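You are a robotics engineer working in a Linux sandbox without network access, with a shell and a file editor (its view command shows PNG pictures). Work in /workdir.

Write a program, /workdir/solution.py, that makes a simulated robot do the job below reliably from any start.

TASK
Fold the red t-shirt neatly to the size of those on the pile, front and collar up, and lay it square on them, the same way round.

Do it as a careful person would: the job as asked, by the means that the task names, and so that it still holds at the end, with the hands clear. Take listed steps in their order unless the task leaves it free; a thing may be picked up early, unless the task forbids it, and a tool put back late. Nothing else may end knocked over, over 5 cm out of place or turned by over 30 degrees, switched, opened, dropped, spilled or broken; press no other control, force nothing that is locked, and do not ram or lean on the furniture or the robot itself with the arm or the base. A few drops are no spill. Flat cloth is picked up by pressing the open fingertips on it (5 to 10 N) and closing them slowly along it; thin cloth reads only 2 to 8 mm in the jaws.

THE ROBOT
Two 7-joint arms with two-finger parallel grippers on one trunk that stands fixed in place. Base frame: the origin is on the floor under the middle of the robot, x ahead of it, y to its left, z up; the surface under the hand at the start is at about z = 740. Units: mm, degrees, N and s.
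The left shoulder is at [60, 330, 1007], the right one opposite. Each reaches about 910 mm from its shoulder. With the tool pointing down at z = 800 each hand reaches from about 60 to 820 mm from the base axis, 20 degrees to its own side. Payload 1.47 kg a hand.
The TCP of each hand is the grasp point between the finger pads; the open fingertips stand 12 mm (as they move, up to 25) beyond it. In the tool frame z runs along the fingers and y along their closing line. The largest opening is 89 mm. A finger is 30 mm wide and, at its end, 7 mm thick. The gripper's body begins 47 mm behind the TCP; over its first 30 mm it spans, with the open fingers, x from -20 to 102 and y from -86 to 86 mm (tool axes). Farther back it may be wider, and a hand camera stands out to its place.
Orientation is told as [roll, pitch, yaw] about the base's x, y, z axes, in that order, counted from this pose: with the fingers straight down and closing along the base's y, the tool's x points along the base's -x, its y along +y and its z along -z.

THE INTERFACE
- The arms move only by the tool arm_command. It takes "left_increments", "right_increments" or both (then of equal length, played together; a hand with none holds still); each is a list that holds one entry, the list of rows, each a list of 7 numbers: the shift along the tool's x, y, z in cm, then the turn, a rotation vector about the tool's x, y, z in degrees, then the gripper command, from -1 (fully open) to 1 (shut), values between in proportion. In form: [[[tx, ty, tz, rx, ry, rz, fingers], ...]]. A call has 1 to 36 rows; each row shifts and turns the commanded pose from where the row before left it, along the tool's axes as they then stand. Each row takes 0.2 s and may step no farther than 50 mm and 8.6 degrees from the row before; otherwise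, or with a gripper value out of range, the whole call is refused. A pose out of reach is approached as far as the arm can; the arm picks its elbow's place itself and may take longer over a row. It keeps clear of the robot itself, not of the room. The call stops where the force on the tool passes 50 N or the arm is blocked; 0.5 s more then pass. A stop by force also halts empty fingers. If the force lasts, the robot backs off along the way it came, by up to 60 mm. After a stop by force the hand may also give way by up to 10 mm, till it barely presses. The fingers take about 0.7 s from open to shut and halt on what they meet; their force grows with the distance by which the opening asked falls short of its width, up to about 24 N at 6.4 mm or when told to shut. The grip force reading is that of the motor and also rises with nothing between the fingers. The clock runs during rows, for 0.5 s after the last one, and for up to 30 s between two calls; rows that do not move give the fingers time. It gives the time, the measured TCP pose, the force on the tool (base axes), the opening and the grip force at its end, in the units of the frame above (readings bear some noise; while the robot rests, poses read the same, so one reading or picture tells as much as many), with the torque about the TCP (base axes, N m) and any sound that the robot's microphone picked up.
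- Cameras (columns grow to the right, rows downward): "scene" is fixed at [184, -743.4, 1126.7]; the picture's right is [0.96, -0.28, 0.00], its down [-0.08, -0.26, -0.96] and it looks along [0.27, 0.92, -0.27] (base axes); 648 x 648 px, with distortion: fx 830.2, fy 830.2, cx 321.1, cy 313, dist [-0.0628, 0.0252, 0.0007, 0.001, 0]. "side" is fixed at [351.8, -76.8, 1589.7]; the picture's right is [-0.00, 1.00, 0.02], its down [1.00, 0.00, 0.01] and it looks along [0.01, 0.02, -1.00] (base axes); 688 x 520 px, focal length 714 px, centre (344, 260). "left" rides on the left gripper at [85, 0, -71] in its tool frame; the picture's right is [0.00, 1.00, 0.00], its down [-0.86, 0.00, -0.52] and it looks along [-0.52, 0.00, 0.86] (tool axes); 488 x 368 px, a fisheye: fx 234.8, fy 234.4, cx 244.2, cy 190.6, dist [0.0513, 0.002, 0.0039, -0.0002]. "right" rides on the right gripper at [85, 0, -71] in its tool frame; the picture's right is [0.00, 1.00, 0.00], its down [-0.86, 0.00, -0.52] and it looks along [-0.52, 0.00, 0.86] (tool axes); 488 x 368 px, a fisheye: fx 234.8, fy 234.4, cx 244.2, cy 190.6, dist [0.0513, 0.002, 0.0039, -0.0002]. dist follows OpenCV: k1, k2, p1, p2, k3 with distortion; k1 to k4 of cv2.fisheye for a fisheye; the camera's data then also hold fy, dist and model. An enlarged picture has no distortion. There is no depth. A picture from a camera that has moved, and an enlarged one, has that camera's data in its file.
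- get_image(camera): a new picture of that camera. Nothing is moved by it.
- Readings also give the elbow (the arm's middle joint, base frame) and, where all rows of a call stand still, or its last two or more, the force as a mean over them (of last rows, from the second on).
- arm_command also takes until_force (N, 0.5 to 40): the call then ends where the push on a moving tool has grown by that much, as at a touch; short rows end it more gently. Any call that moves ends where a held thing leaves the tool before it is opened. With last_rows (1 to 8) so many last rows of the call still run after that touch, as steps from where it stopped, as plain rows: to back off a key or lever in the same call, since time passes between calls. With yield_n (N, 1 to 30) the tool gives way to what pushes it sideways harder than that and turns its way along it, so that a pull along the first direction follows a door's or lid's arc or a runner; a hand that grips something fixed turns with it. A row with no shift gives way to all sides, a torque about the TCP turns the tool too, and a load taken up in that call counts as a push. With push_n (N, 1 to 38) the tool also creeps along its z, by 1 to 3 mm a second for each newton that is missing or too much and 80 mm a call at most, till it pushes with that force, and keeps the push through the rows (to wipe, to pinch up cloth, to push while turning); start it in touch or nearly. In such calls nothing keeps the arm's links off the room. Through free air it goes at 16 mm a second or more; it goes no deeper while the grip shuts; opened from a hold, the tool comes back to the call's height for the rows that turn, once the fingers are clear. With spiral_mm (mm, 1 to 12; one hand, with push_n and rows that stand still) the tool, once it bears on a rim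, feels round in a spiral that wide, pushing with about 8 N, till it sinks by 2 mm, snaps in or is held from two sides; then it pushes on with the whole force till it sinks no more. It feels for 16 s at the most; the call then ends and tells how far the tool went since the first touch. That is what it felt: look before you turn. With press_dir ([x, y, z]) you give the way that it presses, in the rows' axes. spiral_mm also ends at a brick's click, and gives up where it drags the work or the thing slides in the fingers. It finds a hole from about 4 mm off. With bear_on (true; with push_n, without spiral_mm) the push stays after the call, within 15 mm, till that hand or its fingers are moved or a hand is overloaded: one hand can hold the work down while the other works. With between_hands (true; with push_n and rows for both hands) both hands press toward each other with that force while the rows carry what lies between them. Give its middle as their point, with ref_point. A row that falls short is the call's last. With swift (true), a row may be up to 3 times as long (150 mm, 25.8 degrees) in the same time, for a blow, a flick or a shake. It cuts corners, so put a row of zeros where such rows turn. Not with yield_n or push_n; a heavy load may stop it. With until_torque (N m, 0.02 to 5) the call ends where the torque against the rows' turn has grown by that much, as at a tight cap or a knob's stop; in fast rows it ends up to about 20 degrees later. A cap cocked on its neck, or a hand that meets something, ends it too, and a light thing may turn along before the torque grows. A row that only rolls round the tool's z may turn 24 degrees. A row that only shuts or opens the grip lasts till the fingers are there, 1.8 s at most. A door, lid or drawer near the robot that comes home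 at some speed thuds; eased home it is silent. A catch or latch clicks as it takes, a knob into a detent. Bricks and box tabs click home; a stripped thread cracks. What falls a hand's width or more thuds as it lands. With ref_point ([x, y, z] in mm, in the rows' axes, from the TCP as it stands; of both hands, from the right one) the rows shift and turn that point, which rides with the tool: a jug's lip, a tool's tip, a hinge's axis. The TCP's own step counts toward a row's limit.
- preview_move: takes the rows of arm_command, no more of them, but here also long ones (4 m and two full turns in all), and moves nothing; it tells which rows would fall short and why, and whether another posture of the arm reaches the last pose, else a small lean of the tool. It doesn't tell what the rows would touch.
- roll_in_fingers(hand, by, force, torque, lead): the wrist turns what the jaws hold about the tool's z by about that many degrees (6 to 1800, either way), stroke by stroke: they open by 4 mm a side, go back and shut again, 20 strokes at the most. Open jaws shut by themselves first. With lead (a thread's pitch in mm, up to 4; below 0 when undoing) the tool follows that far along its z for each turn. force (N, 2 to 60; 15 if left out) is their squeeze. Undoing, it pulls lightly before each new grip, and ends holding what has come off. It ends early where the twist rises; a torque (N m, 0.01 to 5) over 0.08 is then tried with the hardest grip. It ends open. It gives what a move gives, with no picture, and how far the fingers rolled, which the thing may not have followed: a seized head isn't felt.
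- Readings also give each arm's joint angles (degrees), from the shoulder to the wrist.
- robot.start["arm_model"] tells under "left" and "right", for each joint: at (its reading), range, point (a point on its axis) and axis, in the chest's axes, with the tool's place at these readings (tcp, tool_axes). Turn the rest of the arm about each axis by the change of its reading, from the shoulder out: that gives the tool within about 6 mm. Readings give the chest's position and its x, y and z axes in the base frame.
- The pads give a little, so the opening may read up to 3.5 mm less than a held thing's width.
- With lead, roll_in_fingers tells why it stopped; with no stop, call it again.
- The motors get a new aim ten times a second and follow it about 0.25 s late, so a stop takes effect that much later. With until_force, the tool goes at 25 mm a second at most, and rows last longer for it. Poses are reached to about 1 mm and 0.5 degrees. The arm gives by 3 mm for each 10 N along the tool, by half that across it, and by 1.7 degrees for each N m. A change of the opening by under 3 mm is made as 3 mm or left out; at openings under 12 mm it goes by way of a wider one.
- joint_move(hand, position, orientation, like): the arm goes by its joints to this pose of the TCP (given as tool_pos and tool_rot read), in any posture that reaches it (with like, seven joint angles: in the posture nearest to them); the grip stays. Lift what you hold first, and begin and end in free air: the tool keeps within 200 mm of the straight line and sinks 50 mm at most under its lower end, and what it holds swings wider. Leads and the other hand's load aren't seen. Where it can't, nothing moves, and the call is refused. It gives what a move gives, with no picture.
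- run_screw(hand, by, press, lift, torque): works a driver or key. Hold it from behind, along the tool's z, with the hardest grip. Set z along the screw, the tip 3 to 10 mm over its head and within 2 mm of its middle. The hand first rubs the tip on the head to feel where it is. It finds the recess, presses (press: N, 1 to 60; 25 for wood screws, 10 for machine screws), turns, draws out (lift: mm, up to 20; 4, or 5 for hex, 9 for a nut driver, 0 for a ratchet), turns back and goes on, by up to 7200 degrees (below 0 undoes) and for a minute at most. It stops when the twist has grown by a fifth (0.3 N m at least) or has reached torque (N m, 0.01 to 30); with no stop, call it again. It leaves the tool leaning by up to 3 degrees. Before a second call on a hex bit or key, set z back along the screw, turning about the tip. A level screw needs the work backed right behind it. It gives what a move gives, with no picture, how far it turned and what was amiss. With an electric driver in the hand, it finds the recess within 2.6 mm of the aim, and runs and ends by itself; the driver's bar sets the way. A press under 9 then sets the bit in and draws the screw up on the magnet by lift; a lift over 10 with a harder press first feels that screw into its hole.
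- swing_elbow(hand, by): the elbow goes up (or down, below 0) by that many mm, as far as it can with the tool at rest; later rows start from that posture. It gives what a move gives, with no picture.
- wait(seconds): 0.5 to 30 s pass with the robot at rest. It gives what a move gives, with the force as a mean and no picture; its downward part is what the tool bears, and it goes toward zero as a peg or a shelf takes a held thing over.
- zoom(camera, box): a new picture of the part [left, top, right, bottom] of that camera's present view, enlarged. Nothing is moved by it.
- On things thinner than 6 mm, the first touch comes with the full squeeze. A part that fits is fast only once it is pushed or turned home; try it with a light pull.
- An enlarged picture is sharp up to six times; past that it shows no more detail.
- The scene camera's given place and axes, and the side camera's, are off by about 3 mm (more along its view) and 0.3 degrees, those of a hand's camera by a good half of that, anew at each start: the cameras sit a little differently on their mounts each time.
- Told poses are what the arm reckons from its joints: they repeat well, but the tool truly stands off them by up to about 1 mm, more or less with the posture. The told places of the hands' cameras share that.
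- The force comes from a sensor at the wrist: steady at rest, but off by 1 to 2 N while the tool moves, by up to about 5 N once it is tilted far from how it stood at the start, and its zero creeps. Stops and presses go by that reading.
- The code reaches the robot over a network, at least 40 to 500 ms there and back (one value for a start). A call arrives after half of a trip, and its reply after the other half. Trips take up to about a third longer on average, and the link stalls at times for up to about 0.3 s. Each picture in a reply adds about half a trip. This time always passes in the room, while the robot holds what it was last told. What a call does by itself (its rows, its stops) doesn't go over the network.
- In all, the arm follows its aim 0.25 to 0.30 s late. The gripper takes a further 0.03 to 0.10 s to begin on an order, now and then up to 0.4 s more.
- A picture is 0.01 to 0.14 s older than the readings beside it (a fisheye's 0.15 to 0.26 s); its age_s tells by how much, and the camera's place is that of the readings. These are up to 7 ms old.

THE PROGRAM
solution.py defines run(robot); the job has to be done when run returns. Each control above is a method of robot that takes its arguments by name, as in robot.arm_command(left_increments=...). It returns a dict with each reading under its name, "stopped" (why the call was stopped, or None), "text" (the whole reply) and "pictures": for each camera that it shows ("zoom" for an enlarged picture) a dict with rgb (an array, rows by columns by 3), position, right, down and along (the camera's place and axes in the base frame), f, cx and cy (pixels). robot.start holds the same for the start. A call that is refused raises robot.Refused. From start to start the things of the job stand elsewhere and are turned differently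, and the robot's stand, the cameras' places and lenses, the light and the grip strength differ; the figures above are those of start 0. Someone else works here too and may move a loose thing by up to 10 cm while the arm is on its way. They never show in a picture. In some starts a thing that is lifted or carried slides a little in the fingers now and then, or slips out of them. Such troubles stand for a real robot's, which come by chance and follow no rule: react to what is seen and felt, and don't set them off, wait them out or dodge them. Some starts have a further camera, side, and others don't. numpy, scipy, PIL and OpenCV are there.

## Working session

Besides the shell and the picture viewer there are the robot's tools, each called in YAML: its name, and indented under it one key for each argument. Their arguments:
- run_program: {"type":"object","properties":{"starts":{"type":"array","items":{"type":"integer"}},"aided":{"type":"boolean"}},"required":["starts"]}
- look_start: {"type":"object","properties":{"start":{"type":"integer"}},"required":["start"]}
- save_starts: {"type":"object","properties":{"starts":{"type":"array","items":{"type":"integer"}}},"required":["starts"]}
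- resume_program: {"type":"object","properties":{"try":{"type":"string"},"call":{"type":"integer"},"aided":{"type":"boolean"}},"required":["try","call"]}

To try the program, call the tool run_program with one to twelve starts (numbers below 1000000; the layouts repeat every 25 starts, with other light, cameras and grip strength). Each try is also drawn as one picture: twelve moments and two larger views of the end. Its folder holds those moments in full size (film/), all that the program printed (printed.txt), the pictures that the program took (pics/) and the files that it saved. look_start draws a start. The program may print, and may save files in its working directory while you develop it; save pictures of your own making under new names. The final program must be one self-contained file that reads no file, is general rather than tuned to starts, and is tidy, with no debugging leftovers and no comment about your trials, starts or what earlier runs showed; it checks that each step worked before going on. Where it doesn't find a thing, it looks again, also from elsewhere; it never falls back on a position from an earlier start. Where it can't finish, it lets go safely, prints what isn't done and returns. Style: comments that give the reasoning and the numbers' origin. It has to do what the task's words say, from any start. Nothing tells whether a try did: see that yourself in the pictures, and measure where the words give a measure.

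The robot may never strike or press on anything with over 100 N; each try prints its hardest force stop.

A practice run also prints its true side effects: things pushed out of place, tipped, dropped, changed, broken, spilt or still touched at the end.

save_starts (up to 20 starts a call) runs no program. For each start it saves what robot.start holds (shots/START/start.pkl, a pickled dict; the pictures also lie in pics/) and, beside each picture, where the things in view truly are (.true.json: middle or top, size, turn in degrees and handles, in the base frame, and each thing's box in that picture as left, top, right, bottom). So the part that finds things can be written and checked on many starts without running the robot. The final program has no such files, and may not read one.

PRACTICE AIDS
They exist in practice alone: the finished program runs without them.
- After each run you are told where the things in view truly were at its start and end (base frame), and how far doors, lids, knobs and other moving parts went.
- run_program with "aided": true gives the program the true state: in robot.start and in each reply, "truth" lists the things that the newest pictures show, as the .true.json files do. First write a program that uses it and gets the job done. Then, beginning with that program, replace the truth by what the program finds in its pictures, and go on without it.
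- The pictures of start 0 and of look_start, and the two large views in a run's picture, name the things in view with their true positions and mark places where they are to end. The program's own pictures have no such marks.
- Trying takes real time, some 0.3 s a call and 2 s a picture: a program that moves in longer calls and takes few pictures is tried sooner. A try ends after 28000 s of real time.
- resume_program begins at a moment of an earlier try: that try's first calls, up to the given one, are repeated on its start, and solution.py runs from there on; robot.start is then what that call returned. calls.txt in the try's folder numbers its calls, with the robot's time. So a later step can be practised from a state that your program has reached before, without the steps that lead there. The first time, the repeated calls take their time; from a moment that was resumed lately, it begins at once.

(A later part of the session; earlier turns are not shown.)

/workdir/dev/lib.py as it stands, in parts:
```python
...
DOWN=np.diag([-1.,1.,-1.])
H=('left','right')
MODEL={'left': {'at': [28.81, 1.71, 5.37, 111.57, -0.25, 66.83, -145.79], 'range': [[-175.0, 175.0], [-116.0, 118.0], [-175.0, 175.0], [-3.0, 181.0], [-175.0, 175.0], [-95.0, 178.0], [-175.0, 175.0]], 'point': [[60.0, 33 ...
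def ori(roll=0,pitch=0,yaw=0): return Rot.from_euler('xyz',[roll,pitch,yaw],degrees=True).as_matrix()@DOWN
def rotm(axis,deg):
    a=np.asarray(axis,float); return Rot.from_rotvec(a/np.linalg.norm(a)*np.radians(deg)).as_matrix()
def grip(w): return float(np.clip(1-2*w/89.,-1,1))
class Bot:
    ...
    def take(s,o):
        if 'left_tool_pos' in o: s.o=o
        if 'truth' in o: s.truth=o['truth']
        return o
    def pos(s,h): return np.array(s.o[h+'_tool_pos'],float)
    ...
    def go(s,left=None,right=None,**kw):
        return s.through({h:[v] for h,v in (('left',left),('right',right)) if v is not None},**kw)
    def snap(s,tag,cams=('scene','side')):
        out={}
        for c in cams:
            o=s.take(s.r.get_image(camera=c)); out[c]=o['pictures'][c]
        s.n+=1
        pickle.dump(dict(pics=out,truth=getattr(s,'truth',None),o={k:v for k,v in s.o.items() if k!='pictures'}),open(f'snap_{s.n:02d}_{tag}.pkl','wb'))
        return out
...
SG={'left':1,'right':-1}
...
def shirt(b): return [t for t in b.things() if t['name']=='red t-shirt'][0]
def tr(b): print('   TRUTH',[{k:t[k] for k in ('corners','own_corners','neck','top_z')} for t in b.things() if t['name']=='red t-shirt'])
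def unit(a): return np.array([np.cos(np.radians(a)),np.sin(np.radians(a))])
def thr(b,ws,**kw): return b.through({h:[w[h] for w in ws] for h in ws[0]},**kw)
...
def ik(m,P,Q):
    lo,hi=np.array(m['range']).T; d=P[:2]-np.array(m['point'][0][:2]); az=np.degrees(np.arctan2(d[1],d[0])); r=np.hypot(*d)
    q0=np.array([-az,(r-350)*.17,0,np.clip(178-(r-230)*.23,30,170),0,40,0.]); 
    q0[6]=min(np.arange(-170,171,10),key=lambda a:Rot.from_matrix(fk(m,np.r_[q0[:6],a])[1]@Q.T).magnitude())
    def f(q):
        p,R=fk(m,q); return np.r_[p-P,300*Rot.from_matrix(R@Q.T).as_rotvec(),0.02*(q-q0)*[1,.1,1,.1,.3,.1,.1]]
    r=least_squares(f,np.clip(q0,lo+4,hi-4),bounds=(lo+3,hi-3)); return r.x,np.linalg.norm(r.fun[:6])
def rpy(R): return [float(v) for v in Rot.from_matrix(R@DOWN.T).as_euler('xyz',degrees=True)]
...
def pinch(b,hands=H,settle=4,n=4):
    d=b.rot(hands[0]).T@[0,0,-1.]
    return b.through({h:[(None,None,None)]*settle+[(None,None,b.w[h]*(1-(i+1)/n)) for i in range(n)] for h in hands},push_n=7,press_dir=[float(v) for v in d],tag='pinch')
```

View /workdir/tmp/o.png

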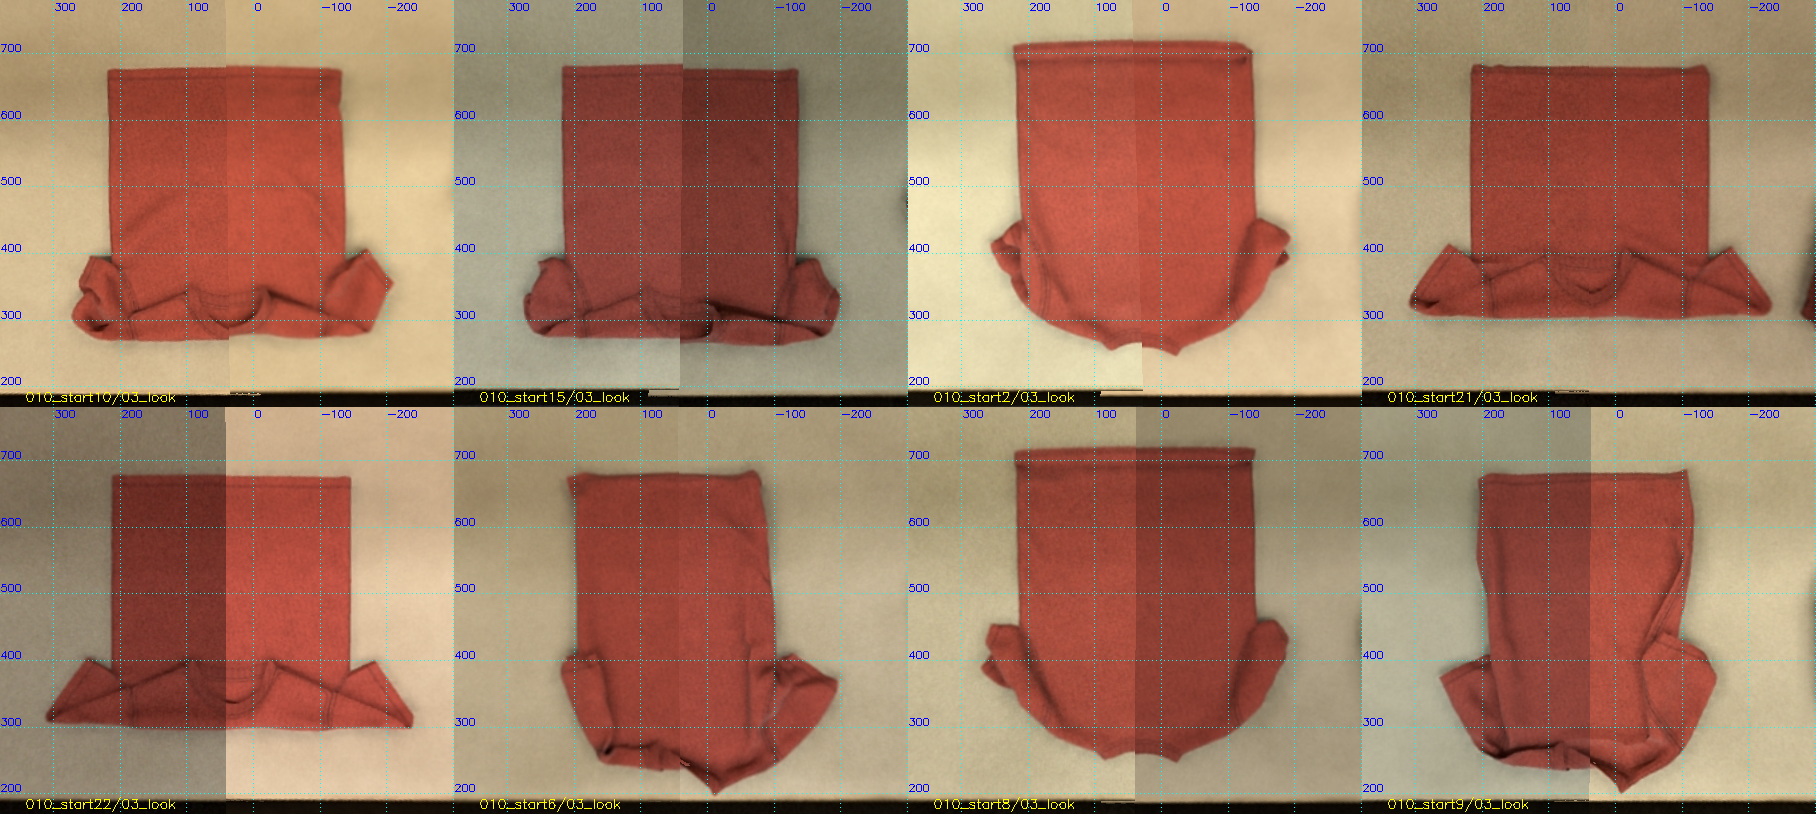

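```bash
cd /workdir && python - <<'E'
s=open('dev/lib.py').read()
s=s.replace("H=('left','right')\n","H=('left','right')\nLOG=[]\ndef print(*a):\n    with open('log.txt','a') as f: f.write(' '.join(map(str,a))+'\\n')\n",1)
s+='''
def tip(P,psi,t=0,roll=0,pitch=0):
    """TCP pose with the lowest fingertip corner at P"""
    R=rotm(Z,psi)@rotm([0,1,0],pitch)@rotm([1,0,0],roll)@rotm([0,1,0],t)@DOWN
    return np.asarray(P,float)-R@[-15*np.sign(t)*min(1,abs(t)/10),0,24],R
def goto(b,poses,w):
    """both hands to poses in free air"""
    left=list(poses)
    for k in range(3):
        for h in list(left):
            P,R=poses[h]; q,e=ik(b.model[h],P,R)
            try: b.take(b.r.joint_move(hand=h,position=[float(v) for v in P],orientation=rpy(R),like=[float(v) for v in q])); left.remove(h); print('   jm',h,P.round(),q.round(),round(e,1))
            except b.r.Refused as ex: print('   refused',h,P.round(),q.round(),round(e,1),ex)
        if not left: return
        h=left[0]; P,R=tip([430,SG[h]*330,1000],SG[h]*90); q,e=ik(b.model[h],P,R)
        try: b.take(b.r.joint_move(hand=h,position=[float(v) for v in P],orientation=rpy(R),like=[float(v) for v in q]))
        except b.r.Refused as ex: print('   refused park',h,ex)
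        left=left[::-1]
    raise RuntimeError('no way')
def check(b,poses,tol=6):
    for h in poses:
        e=np.linalg.norm(b.pos(h)-poses[h][0])
        if e>tol: print('   SHORT',h,round(e,1))
def look(b,tag,y=0,x=470):
    goto(b,{h:tip([x,y+SG[h]*190,1040],SG[h]*90) for h in H},40)
    b.snap(tag,('left','right')); tr(b)
'''
open('dev/lib.py','w').write(s)
E
cat > dev/e9.py <<'E'
def under(b,hem,yaw,s,drag):
    u=np.r_[unit(yaw),0]; v=s*np.r_[unit(yaw+90),0]; o=np.r_[hem,740]
    far,near=('left','right') if s>0 else ('right','left')
    def W(c,z,w,st=0): return {far:(*tip(o+(452+st)*u+c*v+z*Z,yaw+180,15),w),near:(*tip(o+(22-st)*u+c*v+z*Z,yaw+180,0),w)}
    goto(b,{h:W(108,130,40)[h][:2] for h in (far,near)},40)
    thr(b,[W(108,12,40)],hold=2,tag='over'); check(b,W(108,12,40))
    pinch(b)
    c1=108+drag; top=min(c1-190,60)
    thr(b,[W(108+(top-108)*f,z,0,1) for f,z in ((.08,30),(.45,100),(1,172))],step=30,hold=1,tag='lift')
    thr(b,[W(top+d,z,0,1) for d,z in ((25,140),(150,25),(175,8))]+[W(c1+1,6,0,1)],step=25,hold=1,tag='lay')
    b.go(left=(None,None,25),right=(None,None,25),nmin=2,hold=1,tag='open')
    thr(b,[W(c1+8,60,25),W(c1+8,130,25)],tag='up')
    return hem+drag*v[:2]
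def stroke(b,hem,yaw,p,path,half=85,t=35):
    u=np.r_[unit(yaw),0]; v=np.r_[unit(yaw+90),0]; o=np.r_[hem,740]
    def W(a,z,w,st=0): return {h:(*tip(o+a*u+SG[h]*(half+st)*v+z*Z,yaw+90*SG[h],t),w) for h in H}
    goto(b,{h:W(p,130,40,30)[h][:2] for h in H},40)
    thr(b,[W(p,60,40),W(p,16,40)],hold=2,tag='over'); check(b,W(p,16,40))
    pinch(b)
    thr(b,[W(a,z,0,1) for a,z in path],step=25,hold=1,tag='stroke')
    b.go(left=(None,None,30),right=(None,None,30),nmin=2,hold=1,tag='open')
    a=path[-1][0]
    thr(b,[W(a-8,60,30,20),W(a-8,130,30,30)],tag='up')
VAR={(204,36):175,(271,32):195,(210,149):215,(206,44):240,(240,32):0,(238,206):195,(227,-90):215,(227,10):0,(210,-8):175,(226,136):240}
def run(robot):
    b=Bot(robot)
    oc=np.array(shirt(b)['own_corners'])[:,:2]; hem=(oc[0]+oc[1])/2; v=oc[0]-oc[1]; yaw=np.degrees(np.arctan2(-v[0],v[1]))
    var=VAR[min(VAR,key=lambda k:np.linalg.norm(hem-k))]; print('VARIANT',var)
    y=(hem+240*unit(yaw))[1]; s=-1 if y>0 else 1
    hem=under(b,hem,yaw,s,max(abs(y),15))
    look(b,'a')
    hem=under(b,hem,yaw,-s,10)
    look(b,'b')
    if var:
        Hh=var
        stroke(b,hem,yaw,245,[(250,30),(245+Hh*.55,Hh*.65),(245+Hh+25,Hh),(245+Hh-10,Hh-15),(275,35),(240,12)])
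    else:
        stroke(b,hem,yaw,100,[(105,30),(200,110),(185,85),(120,25),(98,12)])
        look(b,'c')
        stroke(b,hem,yaw,245,[(240,30),(150,120),(100,130),(-10,35),(-45,12)])
    look(b,'d',x=500)
E
cat dev/lib.py dev/e9.py > solution.py; python -c "import solution"
```

```text
(no output)
```

run_program:
  starts: [2,8,16,6,9,14,0,21,22,7]
  aided: true

```text
start 2: the program crashed; ended at 48 s after 19 calls; force stops 0; side effects: none; picture: runs/011_start2/film.png
truly, at the start (base frame, mm): red t-shirt middle [464.0, 27.0, 742.0], its own corners (two of the hem, then the upper outer ends) [[210.0, 218.0, 742.0], [199.0, -147.0, 743.0], [582.0, -252.0, 743.0], [600.0, 297.0, 743.0]], the middle of its top edge [688.0, 20.0, 742.0], 100% lying open; folded red t-shirt middle [404.0, -424.0, 771.0], turned -88.0 degrees; folded red t-shirt middle [413.0, -420.0, 750.0], turned -91.0 degrees
truly, at the end (base frame, mm): red t-shirt middle [461.0, 14.0, 744.0], its own corners (two of the hem, then the upper outer ends) [[204.0, 168.0, 742.0], [203.0, -48.0, 742.0], [590.0, 27.0, 741.0], [593.0, 254.0, 742.0]], the middle of its top edge [682.0, -22.0, 742.0], 80% lying open; folded red t-shirt middle [404.0, -424.0, 771.0], turned -88.0 degrees; folded red t-shirt middle [413.0, -420.0, 750.0], turned -91.0 degrees
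Traceback (most recent call last):
  File "solution.py", line 160, in run
    hem=under(b,hem,yaw,-s,10)
  File "solution.py", line 133, in under
    goto(b,{h:W(108,130,40)[h][:2] for h in (far,near)},40)
    ~~~~^^^^^^^^^^^^^^^^^^^^^^^^^^^^^^^^^^^^^^^^^^^^^^^^^^^
  File "solution.py", line 121, in goto
    raise RuntimeError('no way')
RuntimeError: no way

start 8: the program ran to its end; ended at 97 s after 35 calls; force stops 0; side effects: none; picture: runs/011_start8/film.png
truly, at the start (base frame, mm): red t-shirt middle [529.0, 61.0, 742.0], its own corners (two of the hem, then the upper outer ends) [[251.0, 214.0, 742.0], [291.0, -149.0, 743.0], [685.0, -198.0, 743.0], [625.0, 348.0, 742.0]], the middle of its top edge [752.0, 86.0, 742.0], 100% lying open; folded red t-shirt middle [372.0, -420.0, 771.0], turned -81.0 degrees; folded red t-shirt middle [384.0, -409.0, 750.0], turned -84.0 degrees
truly, at the end (base frame, mm): red t-shirt middle [688.0, 106.0, 759.0], its own corners (two of the hem, then the upper outer ends) [[622.0, 227.0, 742.0], [521.0, 179.0, 750.0], [663.0, -16.0, 741.0], [671.0, 109.0, 741.0]], the middle of its top edge [803.0, 71.0, 742.0], 32% lying open; folded red t-shirt middle [372.0, -420.0, 771.0], turned -81.0 degrees; folded red t-shirt middle [384.0, -409.0, 750.0], turned -84.0 degrees

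start 16: the program crashed; ended at 41 s after 19 calls; force stops 0; side effects: none; picture: runs/011_start16/film.png
truly, at the start (base frame, mm): red t-shirt middle [470.0, 139.0, 742.0], its own corners (two of the hem, then the upper outer ends) [[217.0, 331.0, 742.0], [204.0, -33.0, 743.0], [586.0, -140.0, 743.0], [607.0, 408.0, 743.0]], the middle of its top edge [694.0, 130.0, 742.0], 100% lying open; folded red t-shirt middle [423.0, -307.0, 771.0], turned -81.0 degrees; folded red t-shirt middle [435.0, -295.0, 750.0], turned -84.0 degrees
truly, at the end (base frame, mm): red t-shirt middle [464.0, 13.0, 744.0], its own corners (two of the hem, then the upper outer ends) [[208.0, 173.0, 742.0], [205.0, -54.0, 741.0], [585.0, 6.0, 750.0], [598.0, 255.0, 742.0]], the middle of its top edge [683.0, -23.0, 742.0], 80% lying open; folded red t-shirt middle [423.0, -307.0, 771.0], turned -81.0 degrees; folded red t-shirt middle [435.0, -295.0, 750.0], turned -84.0 degrees
Traceback (most recent call last):
  File "solution.py", line 160, in run
    hem=under(b,hem,yaw,-s,10)
  File "solution.py", line 133, in under
    goto(b,{h:W(108,130,40)[h][:2] for h in (far,near)},40)
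    ~~~~^^^^^^^^^^^^^^^^^^^^^^^^^^^^^^^^^^^^^^^^^^^^^^^^^^^
  File "solution.py", line 121, in goto
    raise RuntimeError('no way')
RuntimeError: no way

start 6: the program crashed; ended at 54 s after 19 calls; force stops 0; side effects: none; picture: runs/011_start6/film.png
truly, at the start (base frame, mm): red t-shirt middle [465.0, 47.0, 742.0], its own corners (two of the hem, then the upper outer ends) [[203.0, 226.0, 742.0], [208.0, -139.0, 743.0], [596.0, -225.0, 743.0], [588.0, 324.0, 742.0]], the middle of its top edge [689.0, 51.0, 742.0], 100% lying open; folded red t-shirt middle [455.0, -434.0, 771.0], turned -90.0 degrees; folded red t-shirt middle [464.0, -430.0, 750.0], turned -92.0 degrees
truly, at the end (base frame, mm): red t-shirt middle [464.0, 13.0, 744.0], its own corners (two of the hem, then the upper outer ends) [[201.0, 158.0, 742.0], [210.0, -66.0, 742.0], [583.0, 21.0, 741.0], [586.0, 260.0, 742.0]], the middle of its top edge [687.0, -12.0, 742.0], 80% lying open; folded red t-shirt middle [455.0, -434.0, 771.0], turned -90.0 degrees; folded red t-shirt middle [464.0, -430.0, 750.0], turned -92.0 degrees
Traceback (most recent call last):
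  File "solution.py", line 160, in run
    hem=under(b,hem,yaw,-s,10)
  File "solution.py", line 133, in under
    goto(b,{h:W(108,130,40)[h][:2] for h in (far,near)},40)
    ~~~~^^^^^^^^^^^^^^^^^^^^^^^^^^^^^^^^^^^^^^^^^^^^^^^^^^^
  File "solution.py", line 121, in goto
    raise RuntimeError('no way')
RuntimeError: no way

start 9: the program ran to its end; ended at 109 s after 46 calls; force stops 0; side effects: none; picture: runs/011_start9/film.png
truly, at the start (base frame, mm): red t-shirt middle [498.0, 52.0, 742.0], its own corners (two of the hem, then the upper outer ends) [[225.0, 213.0, 742.0], [254.0, -150.0, 743.0], [646.0, -212.0, 743.0], [603.0, 335.0, 743.0]], the middle of its top edge [721.0, 70.0, 742.0], 100% lying open; folded red t-shirt middle [423.0, -411.0, 771.0], turned -89.0 degrees; folded red t-shirt middle [432.0, -407.0, 750.0], turned -92.0 degrees
truly, at the end (base frame, mm): red t-shirt middle [281.0, -11.0, 756.0], its own corners (two of the hem, then the upper outer ends) [[353.0, 105.0, 761.0], [323.0, -100.0, 746.0], [347.0, -18.0, 747.0], [312.0, -3.0, 752.0]], the middle of its top edge [392.0, -8.0, 742.0], 29% lying open; folded red t-shirt middle [423.0, -411.0, 771.0], turned -89.0 degrees; folded red t-shirt middle [432.0, -407.0, 750.0], turned -92.0 degrees

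start 14: the program ran to its end; ended at 102 s after 35 calls; force stops 0; side effects: none; picture: runs/011_start14/film.png
truly, at the start (base frame, mm): red t-shirt middle [496.0, 172.0, 742.0], its own corners (two of the hem, then the upper outer ends) [[263.0, 387.0, 742.0], [214.0, 26.0, 743.0], [585.0, -117.0, 743.0], [658.0, 427.0, 743.0]], the middle of its top edge [718.0, 142.0, 742.0], 100% lying open; folded red t-shirt middle [544.0, -336.0, 771.0], turned -71.0 degrees; folded red t-shirt middle [553.0, -323.0, 750.0], turned -74.0 degrees
truly, at the end (base frame, mm): red t-shirt middle [546.0, -1.0, 755.0], its own corners (two of the hem, then the upper outer ends) [[549.0, 68.0, 741.0], [539.0, -74.0, 741.0], [601.0, -34.0, 746.0], [599.0, -4.0, 756.0]], the middle of its top edge [662.0, -16.0, 742.0], 32% lying open; folded red t-shirt middle [544.0, -336.0, 771.0], turned -71.0 degrees; folded red t-shirt middle [553.0, -323.0, 750.0], turned -74.0 degrees

start 0: the program ran to its end; ended at 107 s after 35 calls; force stops 0; side effects: none; picture: runs/011_start0/film.png
truly, at the start (base frame, mm): red t-shirt middle [487.0, -90.0, 742.0], its own corners (two of the hem, then the upper outer ends) [[227.0, 92.0, 742.0], [227.0, -272.0, 743.0], [614.0, -364.0, 743.0], [614.0, 185.0, 743.0]], the middle of its top edge [711.0, -90.0, 742.0], 100% lying open; folded red t-shirt middle [465.0, -513.0, 771.0], turned -97.0 degrees; folded red t-shirt middle [474.0, -516.0, 750.0], turned -100.0 degrees
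truly, at the end (base frame, mm): red t-shirt middle [563.0, -10.0, 753.0], its own corners (two of the hem, then the upper outer ends) [[621.0, 49.0, 742.0], [644.0, -93.0, 741.0], [624.0, -25.0, 759.0], [622.0, 4.0, 756.0]], the middle of its top edge [677.0, -1.0, 742.0], 32% lying open; folded red t-shirt middle [465.0, -513.0, 771.0], turned -97.0 degrees; folded red t-shirt middle [474.0, -516.0, 750.0], turned -100.0 degrees

start 21: the program ran to its end; ended at 132 s after 46 calls; force stops 0; side effects: none; picture: runs/011_start21/film.png
truly, at the start (base frame, mm): red t-shirt middle [487.0, 10.0, 742.0], its own corners (two of the hem, then the upper outer ends) [[227.0, 192.0, 742.0], [227.0, -172.0, 743.0], [614.0, -264.0, 743.0], [614.0, 285.0, 743.0]], the middle of its top edge [711.0, 10.0, 742.0], 100% lying open; folded red t-shirt middle [374.0, -400.0, 771.0], turned -106.0 degrees; folded red t-shirt middle [383.0, -400.0, 750.0], turned -109.0 degrees
truly, at the end (base frame, mm): red t-shirt middle [261.0, 5.0, 755.0], its own corners (two of the hem, then the upper outer ends) [[363.0, 80.0, 749.0], [367.0, -74.0, 746.0], [286.0, -6.0, 745.0], [296.0, 19.0, 745.0]], the middle of its top edge [364.0, 1.0, 746.0], 28% lying open; folded red t-shirt middle [374.0, -400.0, 771.0], turned -106.0 degrees; folded red t-shirt middle [383.0, -400.0, 750.0], turned -109.0 degrees

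start 22: the program crashed; ended at 9 s after 7 calls; force stops 0; side effects: none; picture: runs/011_start22/film.png
truly, at the start (base frame, mm): red t-shirt middle [470.0, -11.0, 742.0], its own corners (two of the hem, then the upper outer ends) [[212.0, 174.0, 742.0], [209.0, -191.0, 743.0], [595.0, -286.0, 743.0], [599.0, 262.0, 743.0]], the middle of its top edge [694.0, -13.0, 742.0], 100% lying open; folded red t-shirt middle [361.0, -476.0, 771.0], turned -94.0 degrees; folded red t-shirt middle [371.0, -477.0, 750.0], turned -97.0 degrees
truly, at the end (base frame, mm): red t-shirt middle [470.0, -11.0, 742.0], its own corners (two of the hem, then the upper outer ends) [[212.0, 174.0, 742.0], [209.0, -191.0, 743.0], [595.0, -286.0, 743.0], [599.0, 262.0, 743.0]], the middle of its top edge [694.0, -13.0, 742.0], 100% lying open; folded red t-shirt middle [361.0, -476.0, 771.0], turned -94.0 degrees; folded red t-shirt middle [371.0, -477.0, 750.0], turned -97.0 degrees
Traceback (most recent call last):
  File "solution.py", line 158, in run
    hem=under(b,hem,yaw,s,max(abs(y),15))
  File "solution.py", line 133, in under
    goto(b,{h:W(108,130,40)[h][:2] for h in (far,near)},40)
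    ~~~~^^^^^^^^^^^^^^^^^^^^^^^^^^^^^^^^^^^^^^^^^^^^^^^^^^^
  File "solution.py", line 121, in goto
    raise RuntimeError('no way')
RuntimeError: no way

start 7: the program ran to its end; ended at 93 s after 35 calls; force stops 0; side effects: none; picture: runs/011_start7/film.png
truly, at the start (base frame, mm): red t-shirt middle [484.0, 166.0, 742.0], its own corners (two of the hem, then the upper outer ends) [[205.0, 317.0, 742.0], [247.0, -45.0, 743.0], [642.0, -92.0, 742.0], [578.0, 453.0, 743.0]], the middle of its top edge [706.0, 192.0, 742.0], 100% lying open; folded red t-shirt middle [450.0, -340.0, 771.0], turned -81.0 degrees; folded red t-shirt middle [462.0, -328.0, 750.0], turned -84.0 degrees
truly, at the end (base frame, mm): red t-shirt middle [725.0, 37.0, 774.0], its own corners (two of the hem, then the upper outer ends) [[692.0, 137.0, 742.0], [674.0, -33.0, 741.0], [722.0, 24.0, 756.0], [733.0, 44.0, 744.0]], the middle of its top edge [722.0, 38.0, 742.0], 18% lying open; folded red t-shirt middle [450.0, -340.0, 771.0], turned -81.0 degrees; folded red t-shirt middle [462.0, -328.0, 750.0], turned -84.0 degrees
```

```bash
cd /workdir && for i in 2 16 6 9 8 14 0 21 22 7; do echo "== $i"; grep -E "VARIANT|refused|SHORT|stop=[^N]" runs/011_start$i/log.txt | cut -c1-200; done; python tmp/mo.py 'runs/011_start0/snap*,runs/011_start14/snap*,runs/011_start9/snap*,runs/011_start21/snap_0[34]*' 745 150 780 -200 300 1.5 6
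```

```text
== 2
VARIANT 175
   refused right [229. 115. 894.] [ -56. -113.   53.  115.   99.  132.   22.] 0.0 it found no way there; nothing moved
   refused right [229. 115. 894.] [ -56. -113.   53.  115.   99.  132.   22.] 0.0 it found no way there; nothing moved
   refused right [229. 115. 894.] [ -56. -113.   53.  115.   99.  132.   22.] 0.0 it found no way there; nothing moved
== 16
VARIANT 215
   refused right [231. 116. 894.] [ -56. -113.   53.  115.   99.  132.   22.] 0.0 it found no way there; nothing moved
   refused right [231. 116. 894.] [ -56. -113.   53.  115.   99.  132.   22.] 0.0 it found no way there; nothing moved
   refused right [231. 116. 894.] [ -56. -113.   53.  115.   99.  132.   22.] 0.0 it found no way there; nothing moved
== 6
VARIANT 240
   refused right [227. 105. 894.] [ -54. -113.   54.  117.   97.  132.   18.] 0.0 it found no way there; nothing moved
   refused right [227. 105. 894.] [ -54. -113.   54.  117.   97.  132.   18.] 0.0 it found no way there; nothing moved
   refused right [227. 105. 894.] [ -54. -113.   54.  117.   97.  132.   18.] 0.0 it found no way there; nothing moved
== 9
VARIANT 0
== 8
VARIANT 195
== 14
VARIANT 195
== 0
VARIANT 215
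== 21
VARIANT 0
== 22
VARIANT 175
   refused right [233.  99. 894.] [ -55. -113.   54.  118.   97.  131.   18.] 0.0 it found no way there; nothing moved
   refused right [233.  99. 894.] [ -55. -113.   54.  118.   97.  131.   18.] 0.0 it found no way there; nothing moved
   refused right [233.  99. 894.] [ -55. -113.   54.  118.   97.  131.   18.] 0.0 it found no way there; nothing moved
== 7
VARIANT 240
```

View /workdir/tmp/o.png

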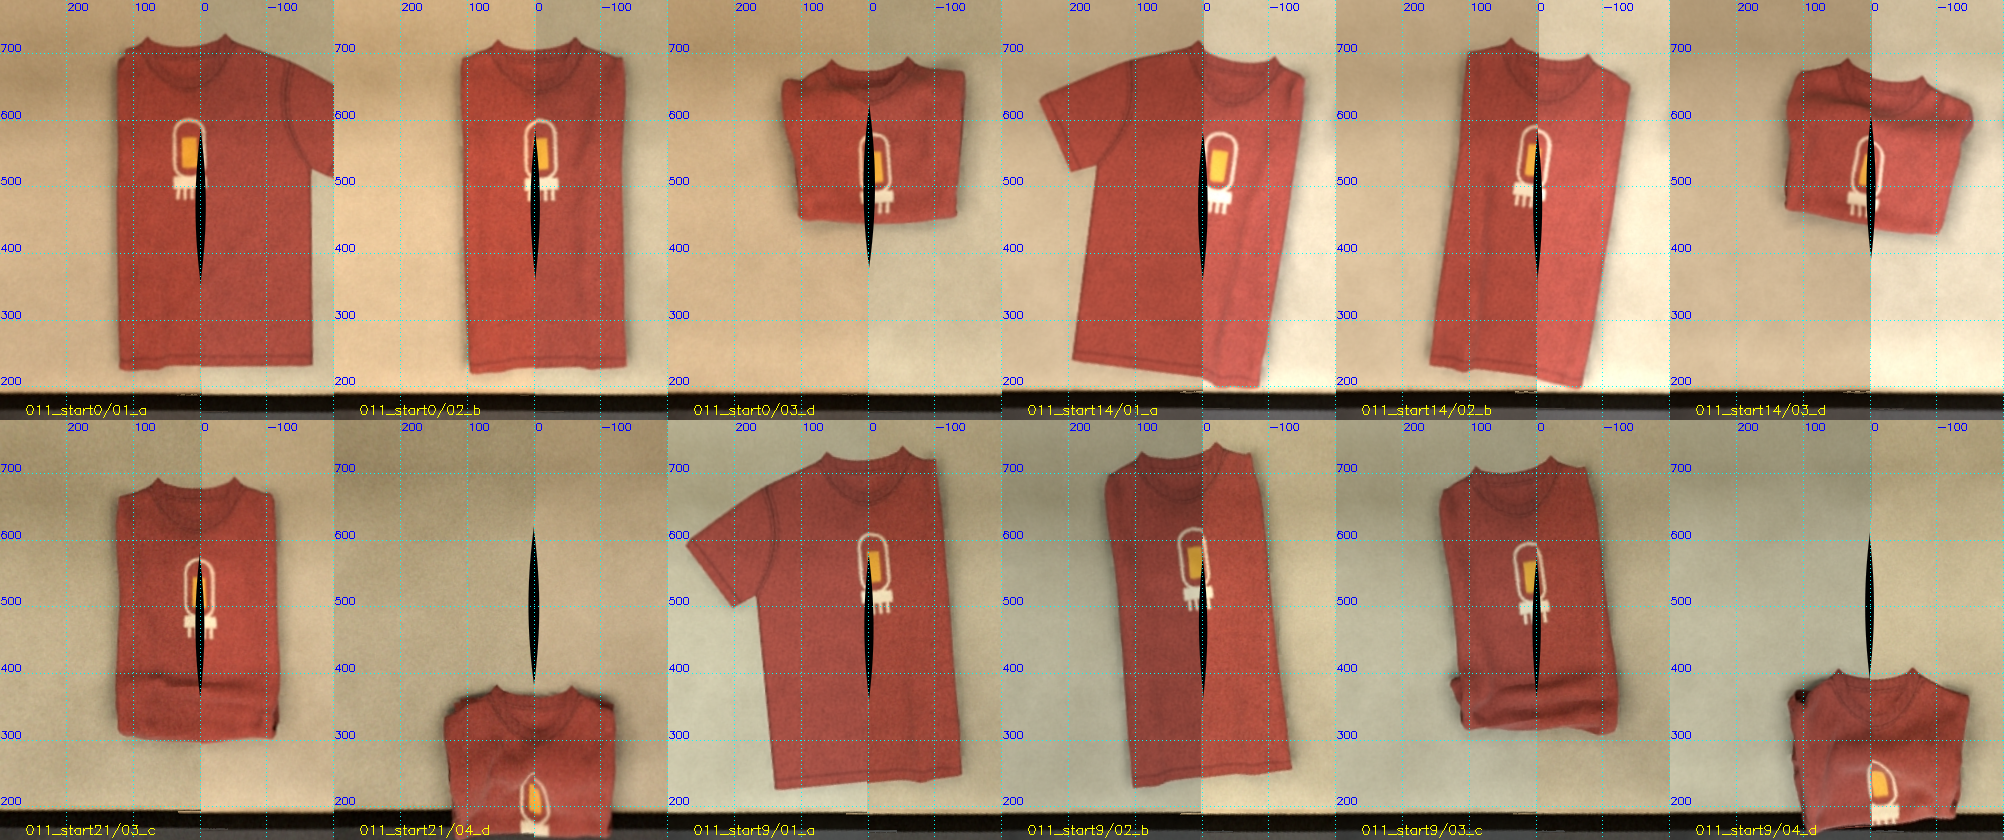

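```bash
cd /workdir && for i in 0 14 9 21 8 7; do echo "== $i"; grep -E "TRUTH" runs/011_start$i/log.txt | sed 's/\.0//g' | cut -c10-330; done; grep -A2 -E "^\[(pinch|lay|open)" runs/011_start0/log.txt | cut -c1-130 | head -40; python tmp/mo.py 'runs/011_start8/snap*,runs/011_start7/snap*,runs/011_start2/snap*,runs/011_start16/snap*' 748 170 850 -200 300 1.5 4
```

```text
== 0
[{'corners': [[234, 121, 751], [235, -166, 742], [623, -254, 742], [694, 123, 743]], 'own_corners': [[232, 58, 742], [235, -166, 742], [623, -254, 742], [610, -27, 741]], 'neck': [713, 23, 742], 'top_z': 759}]
[{'corners': [[230, 96, 749], [237, -136, 749], [688, -129, 756], [691, 108, 751]], 'own_corners': [[230, 44, 742], [238, -84, 742], [634, -3, 743], [610, -36, 741]], 'neck': [709, -2, 742], 'top_z': 763}]
[{'corners': [[454, 99, 758], [459, -129, 751], [666, -139, 762], [658, 126, 752]], 'own_corners': [[621, 49, 742], [644, -93, 741], [624, -25, 759], [622, 4, 756]], 'neck': [677, -1, 742], 'top_z': 781}]
== 14
[{'corners': [[202, -86, 747], [656, -151, 750], [633, 239, 743], [237, 198, 742]], 'own_corners': [[237, 198, 742], [211, -25, 741], [602, -2, 741], [633, 239, 743]], 'neck': [690, -47, 742], 'top_z': 759}]
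[{'corners': [[205, -69, 750], [653, -139, 744], [689, 105, 755], [236, 161, 753]], 'own_corners': [[229, 115, 742], [212, -25, 741], [600, 4, 741], [605, -25, 746]], 'neck': [694, -15, 742], 'top_z': 761}]
[{'corners': [[433, -101, 756], [622, -147, 752], [666, 106, 747], [466, 128, 754]], 'own_corners': [[549, 68, 741], [539, -74, 741], [601, -34, 746], [599, -4, 756]], 'neck': [662, -16, 742], 'top_z': 787}]
== 9
[{'corners': [[225, 142, 742], [253, -141, 746], [713, -102, 758], [603, 269, 742]], 'own_corners': [[225, 142, 742], [249, -80, 742], [625, 36, 741], [603, 269, 742]], 'neck': [722, 3, 742], 'top_z': 760}]
[{'corners': [[233, 106, 751], [264, -136, 753], [722, -76, 759], [695, 141, 751]], 'own_corners': [[235, 70, 742], [256, -80, 741], [623, 53, 741], [631, 7, 745]], 'neck': [725, 33, 742], 'top_z': 761}]
[{'corners': [[329, 115, 749], [321, -115, 760], [702, -76, 760], [672, 140, 751]], 'own_corners': [[394, 112, 744], [376, -81, 744], [604, 51, 741], [610, 6, 745]], 'neck': [704, 32, 742], 'top_z': 779}]
[{'corners': [[177, 97, 761], [201, -128, 761], [371, -148, 749], [375, 114, 750]], 'own_corners': [[353, 105, 761], [323, -100, 746], [347, -18, 747], [312, -3, 752]], 'neck': [392, -8, 742], 'top_z': 792}]
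== 21
[{'corners': [[222, 156, 742], [229, -129, 747], [692, -127, 749], [607, 254, 742]], 'own_corners': [[222, 156, 742], [228, -66, 742], [608, 19, 741], [607, 254, 742]], 'neck': [706, -20, 742], 'top_z': 762}]
[{'corners': [[229, 127, 750], [230, -116, 745], [690, -105, 746], [684, 126, 757]], 'own_corners': [[226, 88, 742], [229, -65, 741], [603, 29, 741], [613, -5, 745]], 'neck': [705, 10, 742], 'top_z': 762}]
[{'corners': [[315, 119, 757], [315, -109, 775], [663, -109, 746], [657, 123, 758]], 'own_corners': [[385, 81, 744], [389, -71, 743], [578, 27, 741], [587, -7, 745]], 'neck': [679, 7, 742], 'top_z': 779}]
[{'corners': [[171, 123, 757], [170, -110, 760], [357, -117, 750], [355, 122, 750]], 'own_corners': [[363, 80, 749], [367, -74, 746], [286, -6, 745], [296, 19, 745]], 'neck': [364, 1, 746], 'top_z': 789}]
== 8
[{'corners': [[249, 200, 742], [283, -15, 770], [745, 42, 750], [616, 335, 743]], 'own_corners': [[249, 200, 742], [275, 14, 742], [653, -19, 741], [627, 329, 742]], 'neck': [742, 61, 742], 'top_z': 784}]
[{'corners': [[263, 96, 756], [284, -43, 762], [735, -28, 746], [735, 148, 756]], 'own_corners': [[275, 2, 749], [281, 20, 741], [655, -18, 741], [647, 87, 741]], 'neck': [742, 80, 742], 'top_z': 776}]
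[{'corners': [[511, 175, 752], [653, -23, 742], [834, 115, 748], [722, 274, 744]], 'own_corners': [[622, 227, 742], [521, 179, 750], [663, -16, 741], [671, 109, 741]], 'neck': [803, 71, 742], 'top_z': 812}]
== 7
[{'corners': [[220, 135, 742], [260, -145, 748], [720, -92, 748], [592, 277, 742]], 'own_corners': [[220, 135, 742], [254, -84, 741], [618, 10, 741], [592, 277, 742]], 'neck': [720, 19, 742], 'top_z': 760}]
[{'corners': [[232, 103, 747], [262, -134, 745], [717, -73, 743], [686, 159, 753]], 'own_corners': [[234, 64, 742], [257, -84, 742], [617, 26, 741], [628, 15, 747]], 'neck': [718, 46, 742], 'top_z': 762}]
[{'corners': [[676, 159, 742], [653, -69, 749], [766, -69, 751], [743, 165, 741]], 'own_corners': [[692, 137, 742], [674, -33, 741], [722, 24, 756], [733, 44, 744]], 'neck': [722, 38, 742], 'top_z': 861}]
[pinch] t=16.0 real=95 stop=None
     left [687.9, 15.8, 768.8] [0.4, 14.8, 179.9] F [-2.8, 0.9, 8.5] w 4.4 23.4 q [28.8, 50.7, -1.1, 79.3, -9.5, 37.0, 34.9]
     right [246.6, 20.1, 767.2] [-0.6, 0.0, 179.8] F [-0.2, 0.2, 7.5] w 3.6 23.5 q [1.8, 18.3, 56.4, 143.3, -31.3, 29.6, 84.7]
--
[lay] t=22.4 real=253 stop=None
     left [689.0, 110.5, 773.8] [-0.2, 14.9, 179.7] F [-0.8, 0.4, 1.1] w 4.4 23.9 q [21.3, 43.1, -1.3, 92.5, -8.6, 30.8, 27.0]
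     right [248.8, 109.8, 771.5] [-0.1, -0.1, -179.9] F [-0.3, -0.8, 2.6] w 3.6 24.1 q [17.8, 31.2, 49.3, 124.6, -37.3, 40.1, 92.7
[open] t=24.3 real=294 stop=None
     left [688.9, 110.5, 773.4] [-0.2, 14.8, 179.7] F [-0.5, 0.7, 0.1] w 24.4 0.0 q [21.3, 43.1, -1.3, 92.4, -8.6, 30.9, 27.0]
     right [247.8, 109.3, 770.9] [-0.1, -0.1, -179.8] F [0.0, 0.5, 0.7] w 24.4 0.2 q [18.0, 31.1, 49.2, 124.8, -37.4, 40.0, 92.9]
--
[pinch] t=56.1 real=540 stop=None
     left [250.6, -109.4, 767.2] [0.1, 0.4, 180.0] F [-0.1, 1.6, 7.1] w 8.0 2.7 q [64.7, 20.9, 1.9, 126.8, -1.9, 32.0, 68.0]
     right [693.6, -108.0, 769.1] [-0.4, 15.6, 179.5] F [0.1, -0.6, 6.6] w 3.2 23.8 q [10.4, 45.0, 11.7, 90.9, -24.7, 31.9, 37.7]
--
[lay] t=62.9 real=626 stop=None
     left [248.4, -120.3, 770.6] [-0.1, -0.1, 180.0] F [0.5, 0.9, 1.4] w 3.6 19.0 q [64.9, 21.9, 2.4, 124.4, -1.6, 33.9, 68.4]
     right [687.5, -118.9, 773.3] [0.0, 15.1, -179.7] F [-0.3, 0.3, 0.8] w 3.2 24.3 q [9.0, 43.2, 12.2, 93.4, -24.5, 31.7, 36.2]
[open] t=64.9 real=650 stop=None
     left [248.3, -120.2, 770.9] [-0.1, -0.1, 180.0] F [0.3, 0.0, 0.4] w 24.4 0.0 q [64.9, 21.8, 2.4, 124.4, -1.5, 33.9, 68.4]
     right [687.6, -118.9, 773.1] [0.0, 15.1, 179.9] F [-0.2, -0.2, 0.5] w 25.2 0.0 q [9.2, 43.2, 12.0, 93.3, -24.4, 31.8, 36.6]
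--
[pinch] t=89.9 real=877 stop=None
     left [473.8, 76.1, 772.3] [-0.2, 35.1, 90.0] F [0.1, 2.0, 6.2] w 7.2 13.1 q [24.0, 20.3, -1.0, 130.8, 70.2, 34.5, -128.6]
     right [472.6, -96.2, 771.7] [0.3, 35.2, -90.3] F [-1.0, 0.7, 6.9] w 6.0 10.8 q [4.4, 19.9, 16.8, 133.1, 64.1, 30.4, -127.5]
--
[open] t=99.8 real=1051 stop=None
     left [466.2, 77.4, 779.9] [-0.7, 35.2, 89.7] F [0.0, 1.8, -0.7] w 30.0 0.1 q [22.0, 18.0, 1.5, 132.9, 69.7, 33.5, -128.2]
     right [465.9, -98.8, 777.8] [-0.6, 34.9, -90.1] F [-0.6, 0.3, 0.9] w 29.6 0.1 q [1.1, 18.5, 19.7, 134.3, 61.1, 31.0, -125.1]
```

View /workdir/tmp/o.png

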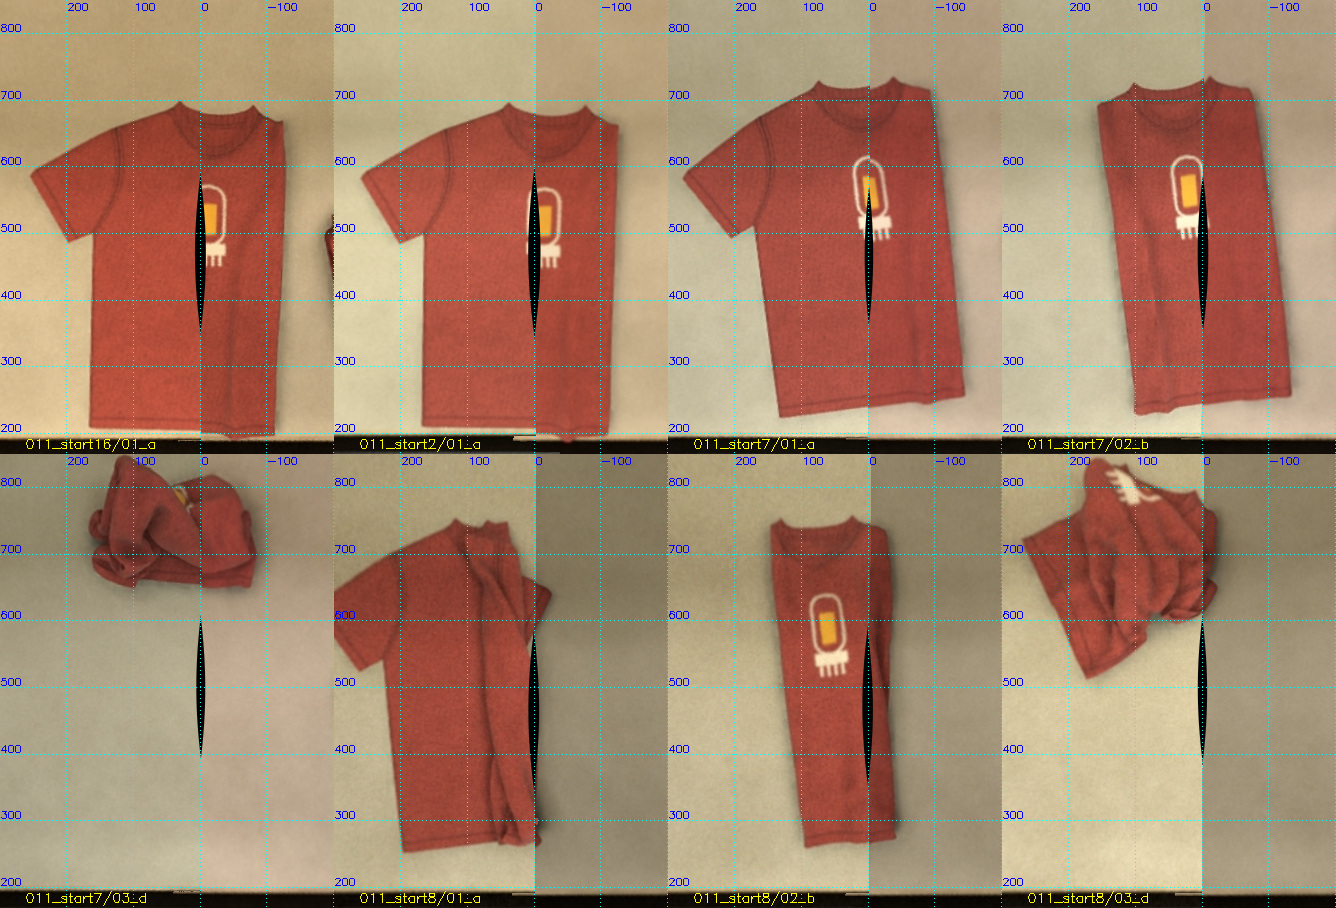

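```bash
cd /workdir && grep -A2 -E "^\[(pinch|lift|lay|open)" runs/011_start8/log.txt | cut -c1-150 | head -16; echo; grep -A2 -E "^\[(pinch|stroke|open)" runs/011_start7/log.txt | cut -c1-150 | tail -11; tail -12 runs/011_start7/calls.txt | cut -c1-250; grep -A2 -E "^\[(pinch|stroke|open)" runs/011_start8/log.txt | cut -c1-150 | tail -11
```

```text
[pinch] t=19.3 real=142 stop=None
     left [305.8, -73.6, 767.4] [0.2, 0.2, -173.4] F [0.3, 0.2, 6.7] w 4.1 11.0 q [56.6, 20.0, 2.0, 128.3, -1.5, 31.4, 66.3]
     right [745.2, -22.0, 769.6] [-0.4, 15.2, -173.7] F [-1.5, -0.1, 7.1] w 2.9 27.7 q [17.4, 62.7, 14.2, 58.9, -22.9, 46.3, 30.0]
[lift] t=21.2 real=183 stop=None
     left [292.7, 23.2, 895.0] [0.0, -0.2, -173.9] F [0.0, 0.1, -0.2] w 4.1 11.2 q [52.0, -10.5, 0.7, 140.8, 0.4, 49.8, 58.6]
     right [730.6, 53.2, 882.0] [0.3, 14.8, -174.0] F [-0.6, -0.4, 0.6] w 2.9 28.0 q [29.4, 70.6, 10.1, 24.4, -16.9, 72.4, 29.1]
[lay] t=22.1 real=202 stop=None
     left [292.6, 27.8, 899.8] [-0.1, -0.2, -173.9] F [0.3, -0.1, -0.1] w 4.1 11.4 q [51.8, -11.6, 0.5, 141.0, 0.3, 50.8, 58.2]
     right [729.5, 54.5, 883.7] [0.3, 14.8, -174.0] F [-0.2, -0.4, 0.1] w 2.9 28.1 q [29.7, 70.8, 9.9, 23.8, -16.8, 72.8, 29.1]
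[open] t=23.8 real=231 stop=None
     left [292.6, 27.7, 899.7] [-0.1, -0.2, -173.9] F [-0.1, -0.3, 0.2] w 24.9 0.2 q [51.8, -11.5, 0.5, 141.0, 0.3, 50.8, 58.2]
     right [729.5, 54.5, 883.6] [0.3, 14.8, -173.6] F [-0.5, -0.3, 0.6] w 24.9 0.2 q [29.6, 70.7, 10.1, 24.0, -16.8, 72.7, 28.7]
--
[pinch] t=50.2 real=436 stop=None
     left [724.6, 130.0, 770.5] [0.4, 15.2, -173.3] F [0.5, -1.1, 6.7] w 3.5 23.3 q [18.8, 48.5, -1.2, 83.3, -9.0, 34.5, 31.6]
     right [284.9, 84.5, 767.0] [-0.2, 0.4, -173.8] F [0.7, -0.1, 8.0] w 4.1 28.1 q [18.3, 27.3, 42.7, 127.0, -32.1, 36.2, 78.2]

     right [252.5, 94.1, 770.7] [0.0, 0.1, -173.4] F [0.4, 0.2, 1.0] w 24.8 0.0 q [16.5, 28.6, 48.8, 127.6, -35.7, 38.2, 84.4]
--
[pinch] t=79.4 real=720 stop=None
     left [478.9, 96.6, 771.9] [-0.3, 35.4, 96.5] F [0.2, 0.4, 8.0] w 8.4 2.8 q [18.7, 19.0, 3.0, 133.2, 74.1, 31.0, -128.8]
     right [498.7, -73.4, 772.6] [0.7, 35.4, -83.3] F [1.4, 1.7, 7.6] w 6.3 13.2 q [-2.5, 26.5, 24.4, 125.2, 50.2, 31.6, -121.4]
[stroke] t=83.5 real=795 stop=None
     left [721.3, 127.1, 989.6] [0.3, 34.7, 96.8] F [-0.1, 0.0, -0.4] w 4.5 19.6 q [10.0, 38.6, -5.0, 66.2, 39.3, 71.5, -88.7]
     right [728.3, -47.4, 982.6] [-0.3, 34.8, -83.3] F [0.8, 1.4, 0.5] w 5.9 13.2 q [7.8, 61.6, 16.0, 29.0, 20.5, 85.6, -82.5]
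[open] t=85.2 real=815 stop=None
     left [721.1, 126.7, 989.6] [0.3, 34.7, 96.7] F [0.3, 0.4, -0.2] w 29.7 0.0 q [10.0, 38.5, -5.0, 66.2, 39.3, 71.5, -88.7]
     right [728.3, -47.5, 982.9] [-0.2, 34.8, -83.3] F [0.8, 1.3, 0.4] w 30.4 0.1 q [7.8, 61.5, 16.0, 29.0, 20.5, 85.5, -82.5]
24 64.5 s get_image
25 67.4 s joint_move
26 69.0 s joint_move
27 71.0 s arm_command
28 79.4 s arm_command
29 83.5 s arm_command
30 85.2 s arm_command
31 88.3 s arm_command
32 90.2 s joint_move
33 92.0 s joint_move
34 92.1 s get_image
35 92.3 s get_image
     right [285.9, 94.8, 769.8] [0.0, 0.0, -173.7] F [0.2, 0.8, 2.8] w 24.4 0.1 q [17.5, 29.6, 44.7, 124.3, -33.7, 38.7, 79.3]
--
[pinch] t=84.6 real=796 stop=None
     left [511.6, 96.6, 772.3] [0.0, 35.1, 96.4] F [0.6, 2.7, 6.8] w 2.0 3.8 q [17.7, 22.9, 2.1, 127.0, 68.9, 32.8, -124.8]
     right [529.0, -74.8, 768.6] [0.2, 35.0, -83.7] F [-2.5, -1.2, 6.9] w 0.0 22.9 q [-1.0, 30.6, 21.5, 118.8, 45.8, 33.8, -118.1]
[stroke] t=88.2 real=836 stop=None
     left [727.1, 122.2, 959.2] [0.1, 34.5, 96.0] F [0.6, 2.0, 1.3] w 2.0 4.1 q [10.5, 41.3, -5.1, 66.3, 40.0, 69.2, -90.7]
     right [739.0, -52.2, 954.4] [0.1, 35.0, -83.3] F [0.9, -0.1, -0.5] w 0.0 23.3 q [7.7, 66.7, 17.3, 24.3, 18.8, 85.2, -83.3]
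[open] t=89.9 real=857 stop=None
     left [726.9, 121.1, 959.8] [0.0, 34.6, 96.0] F [0.3, 2.0, 1.6] w 29.9 0.0 q [10.6, 41.2, -5.0, 66.6, 40.1, 69.0, -90.7]
     right [738.9, -52.4, 954.0] [0.1, 35.0, -83.4] F [1.0, 0.4, -0.1] w 29.9 0.0 q [7.7, 66.7, 17.4, 24.5, 18.8, 85.2, -83.4]
```

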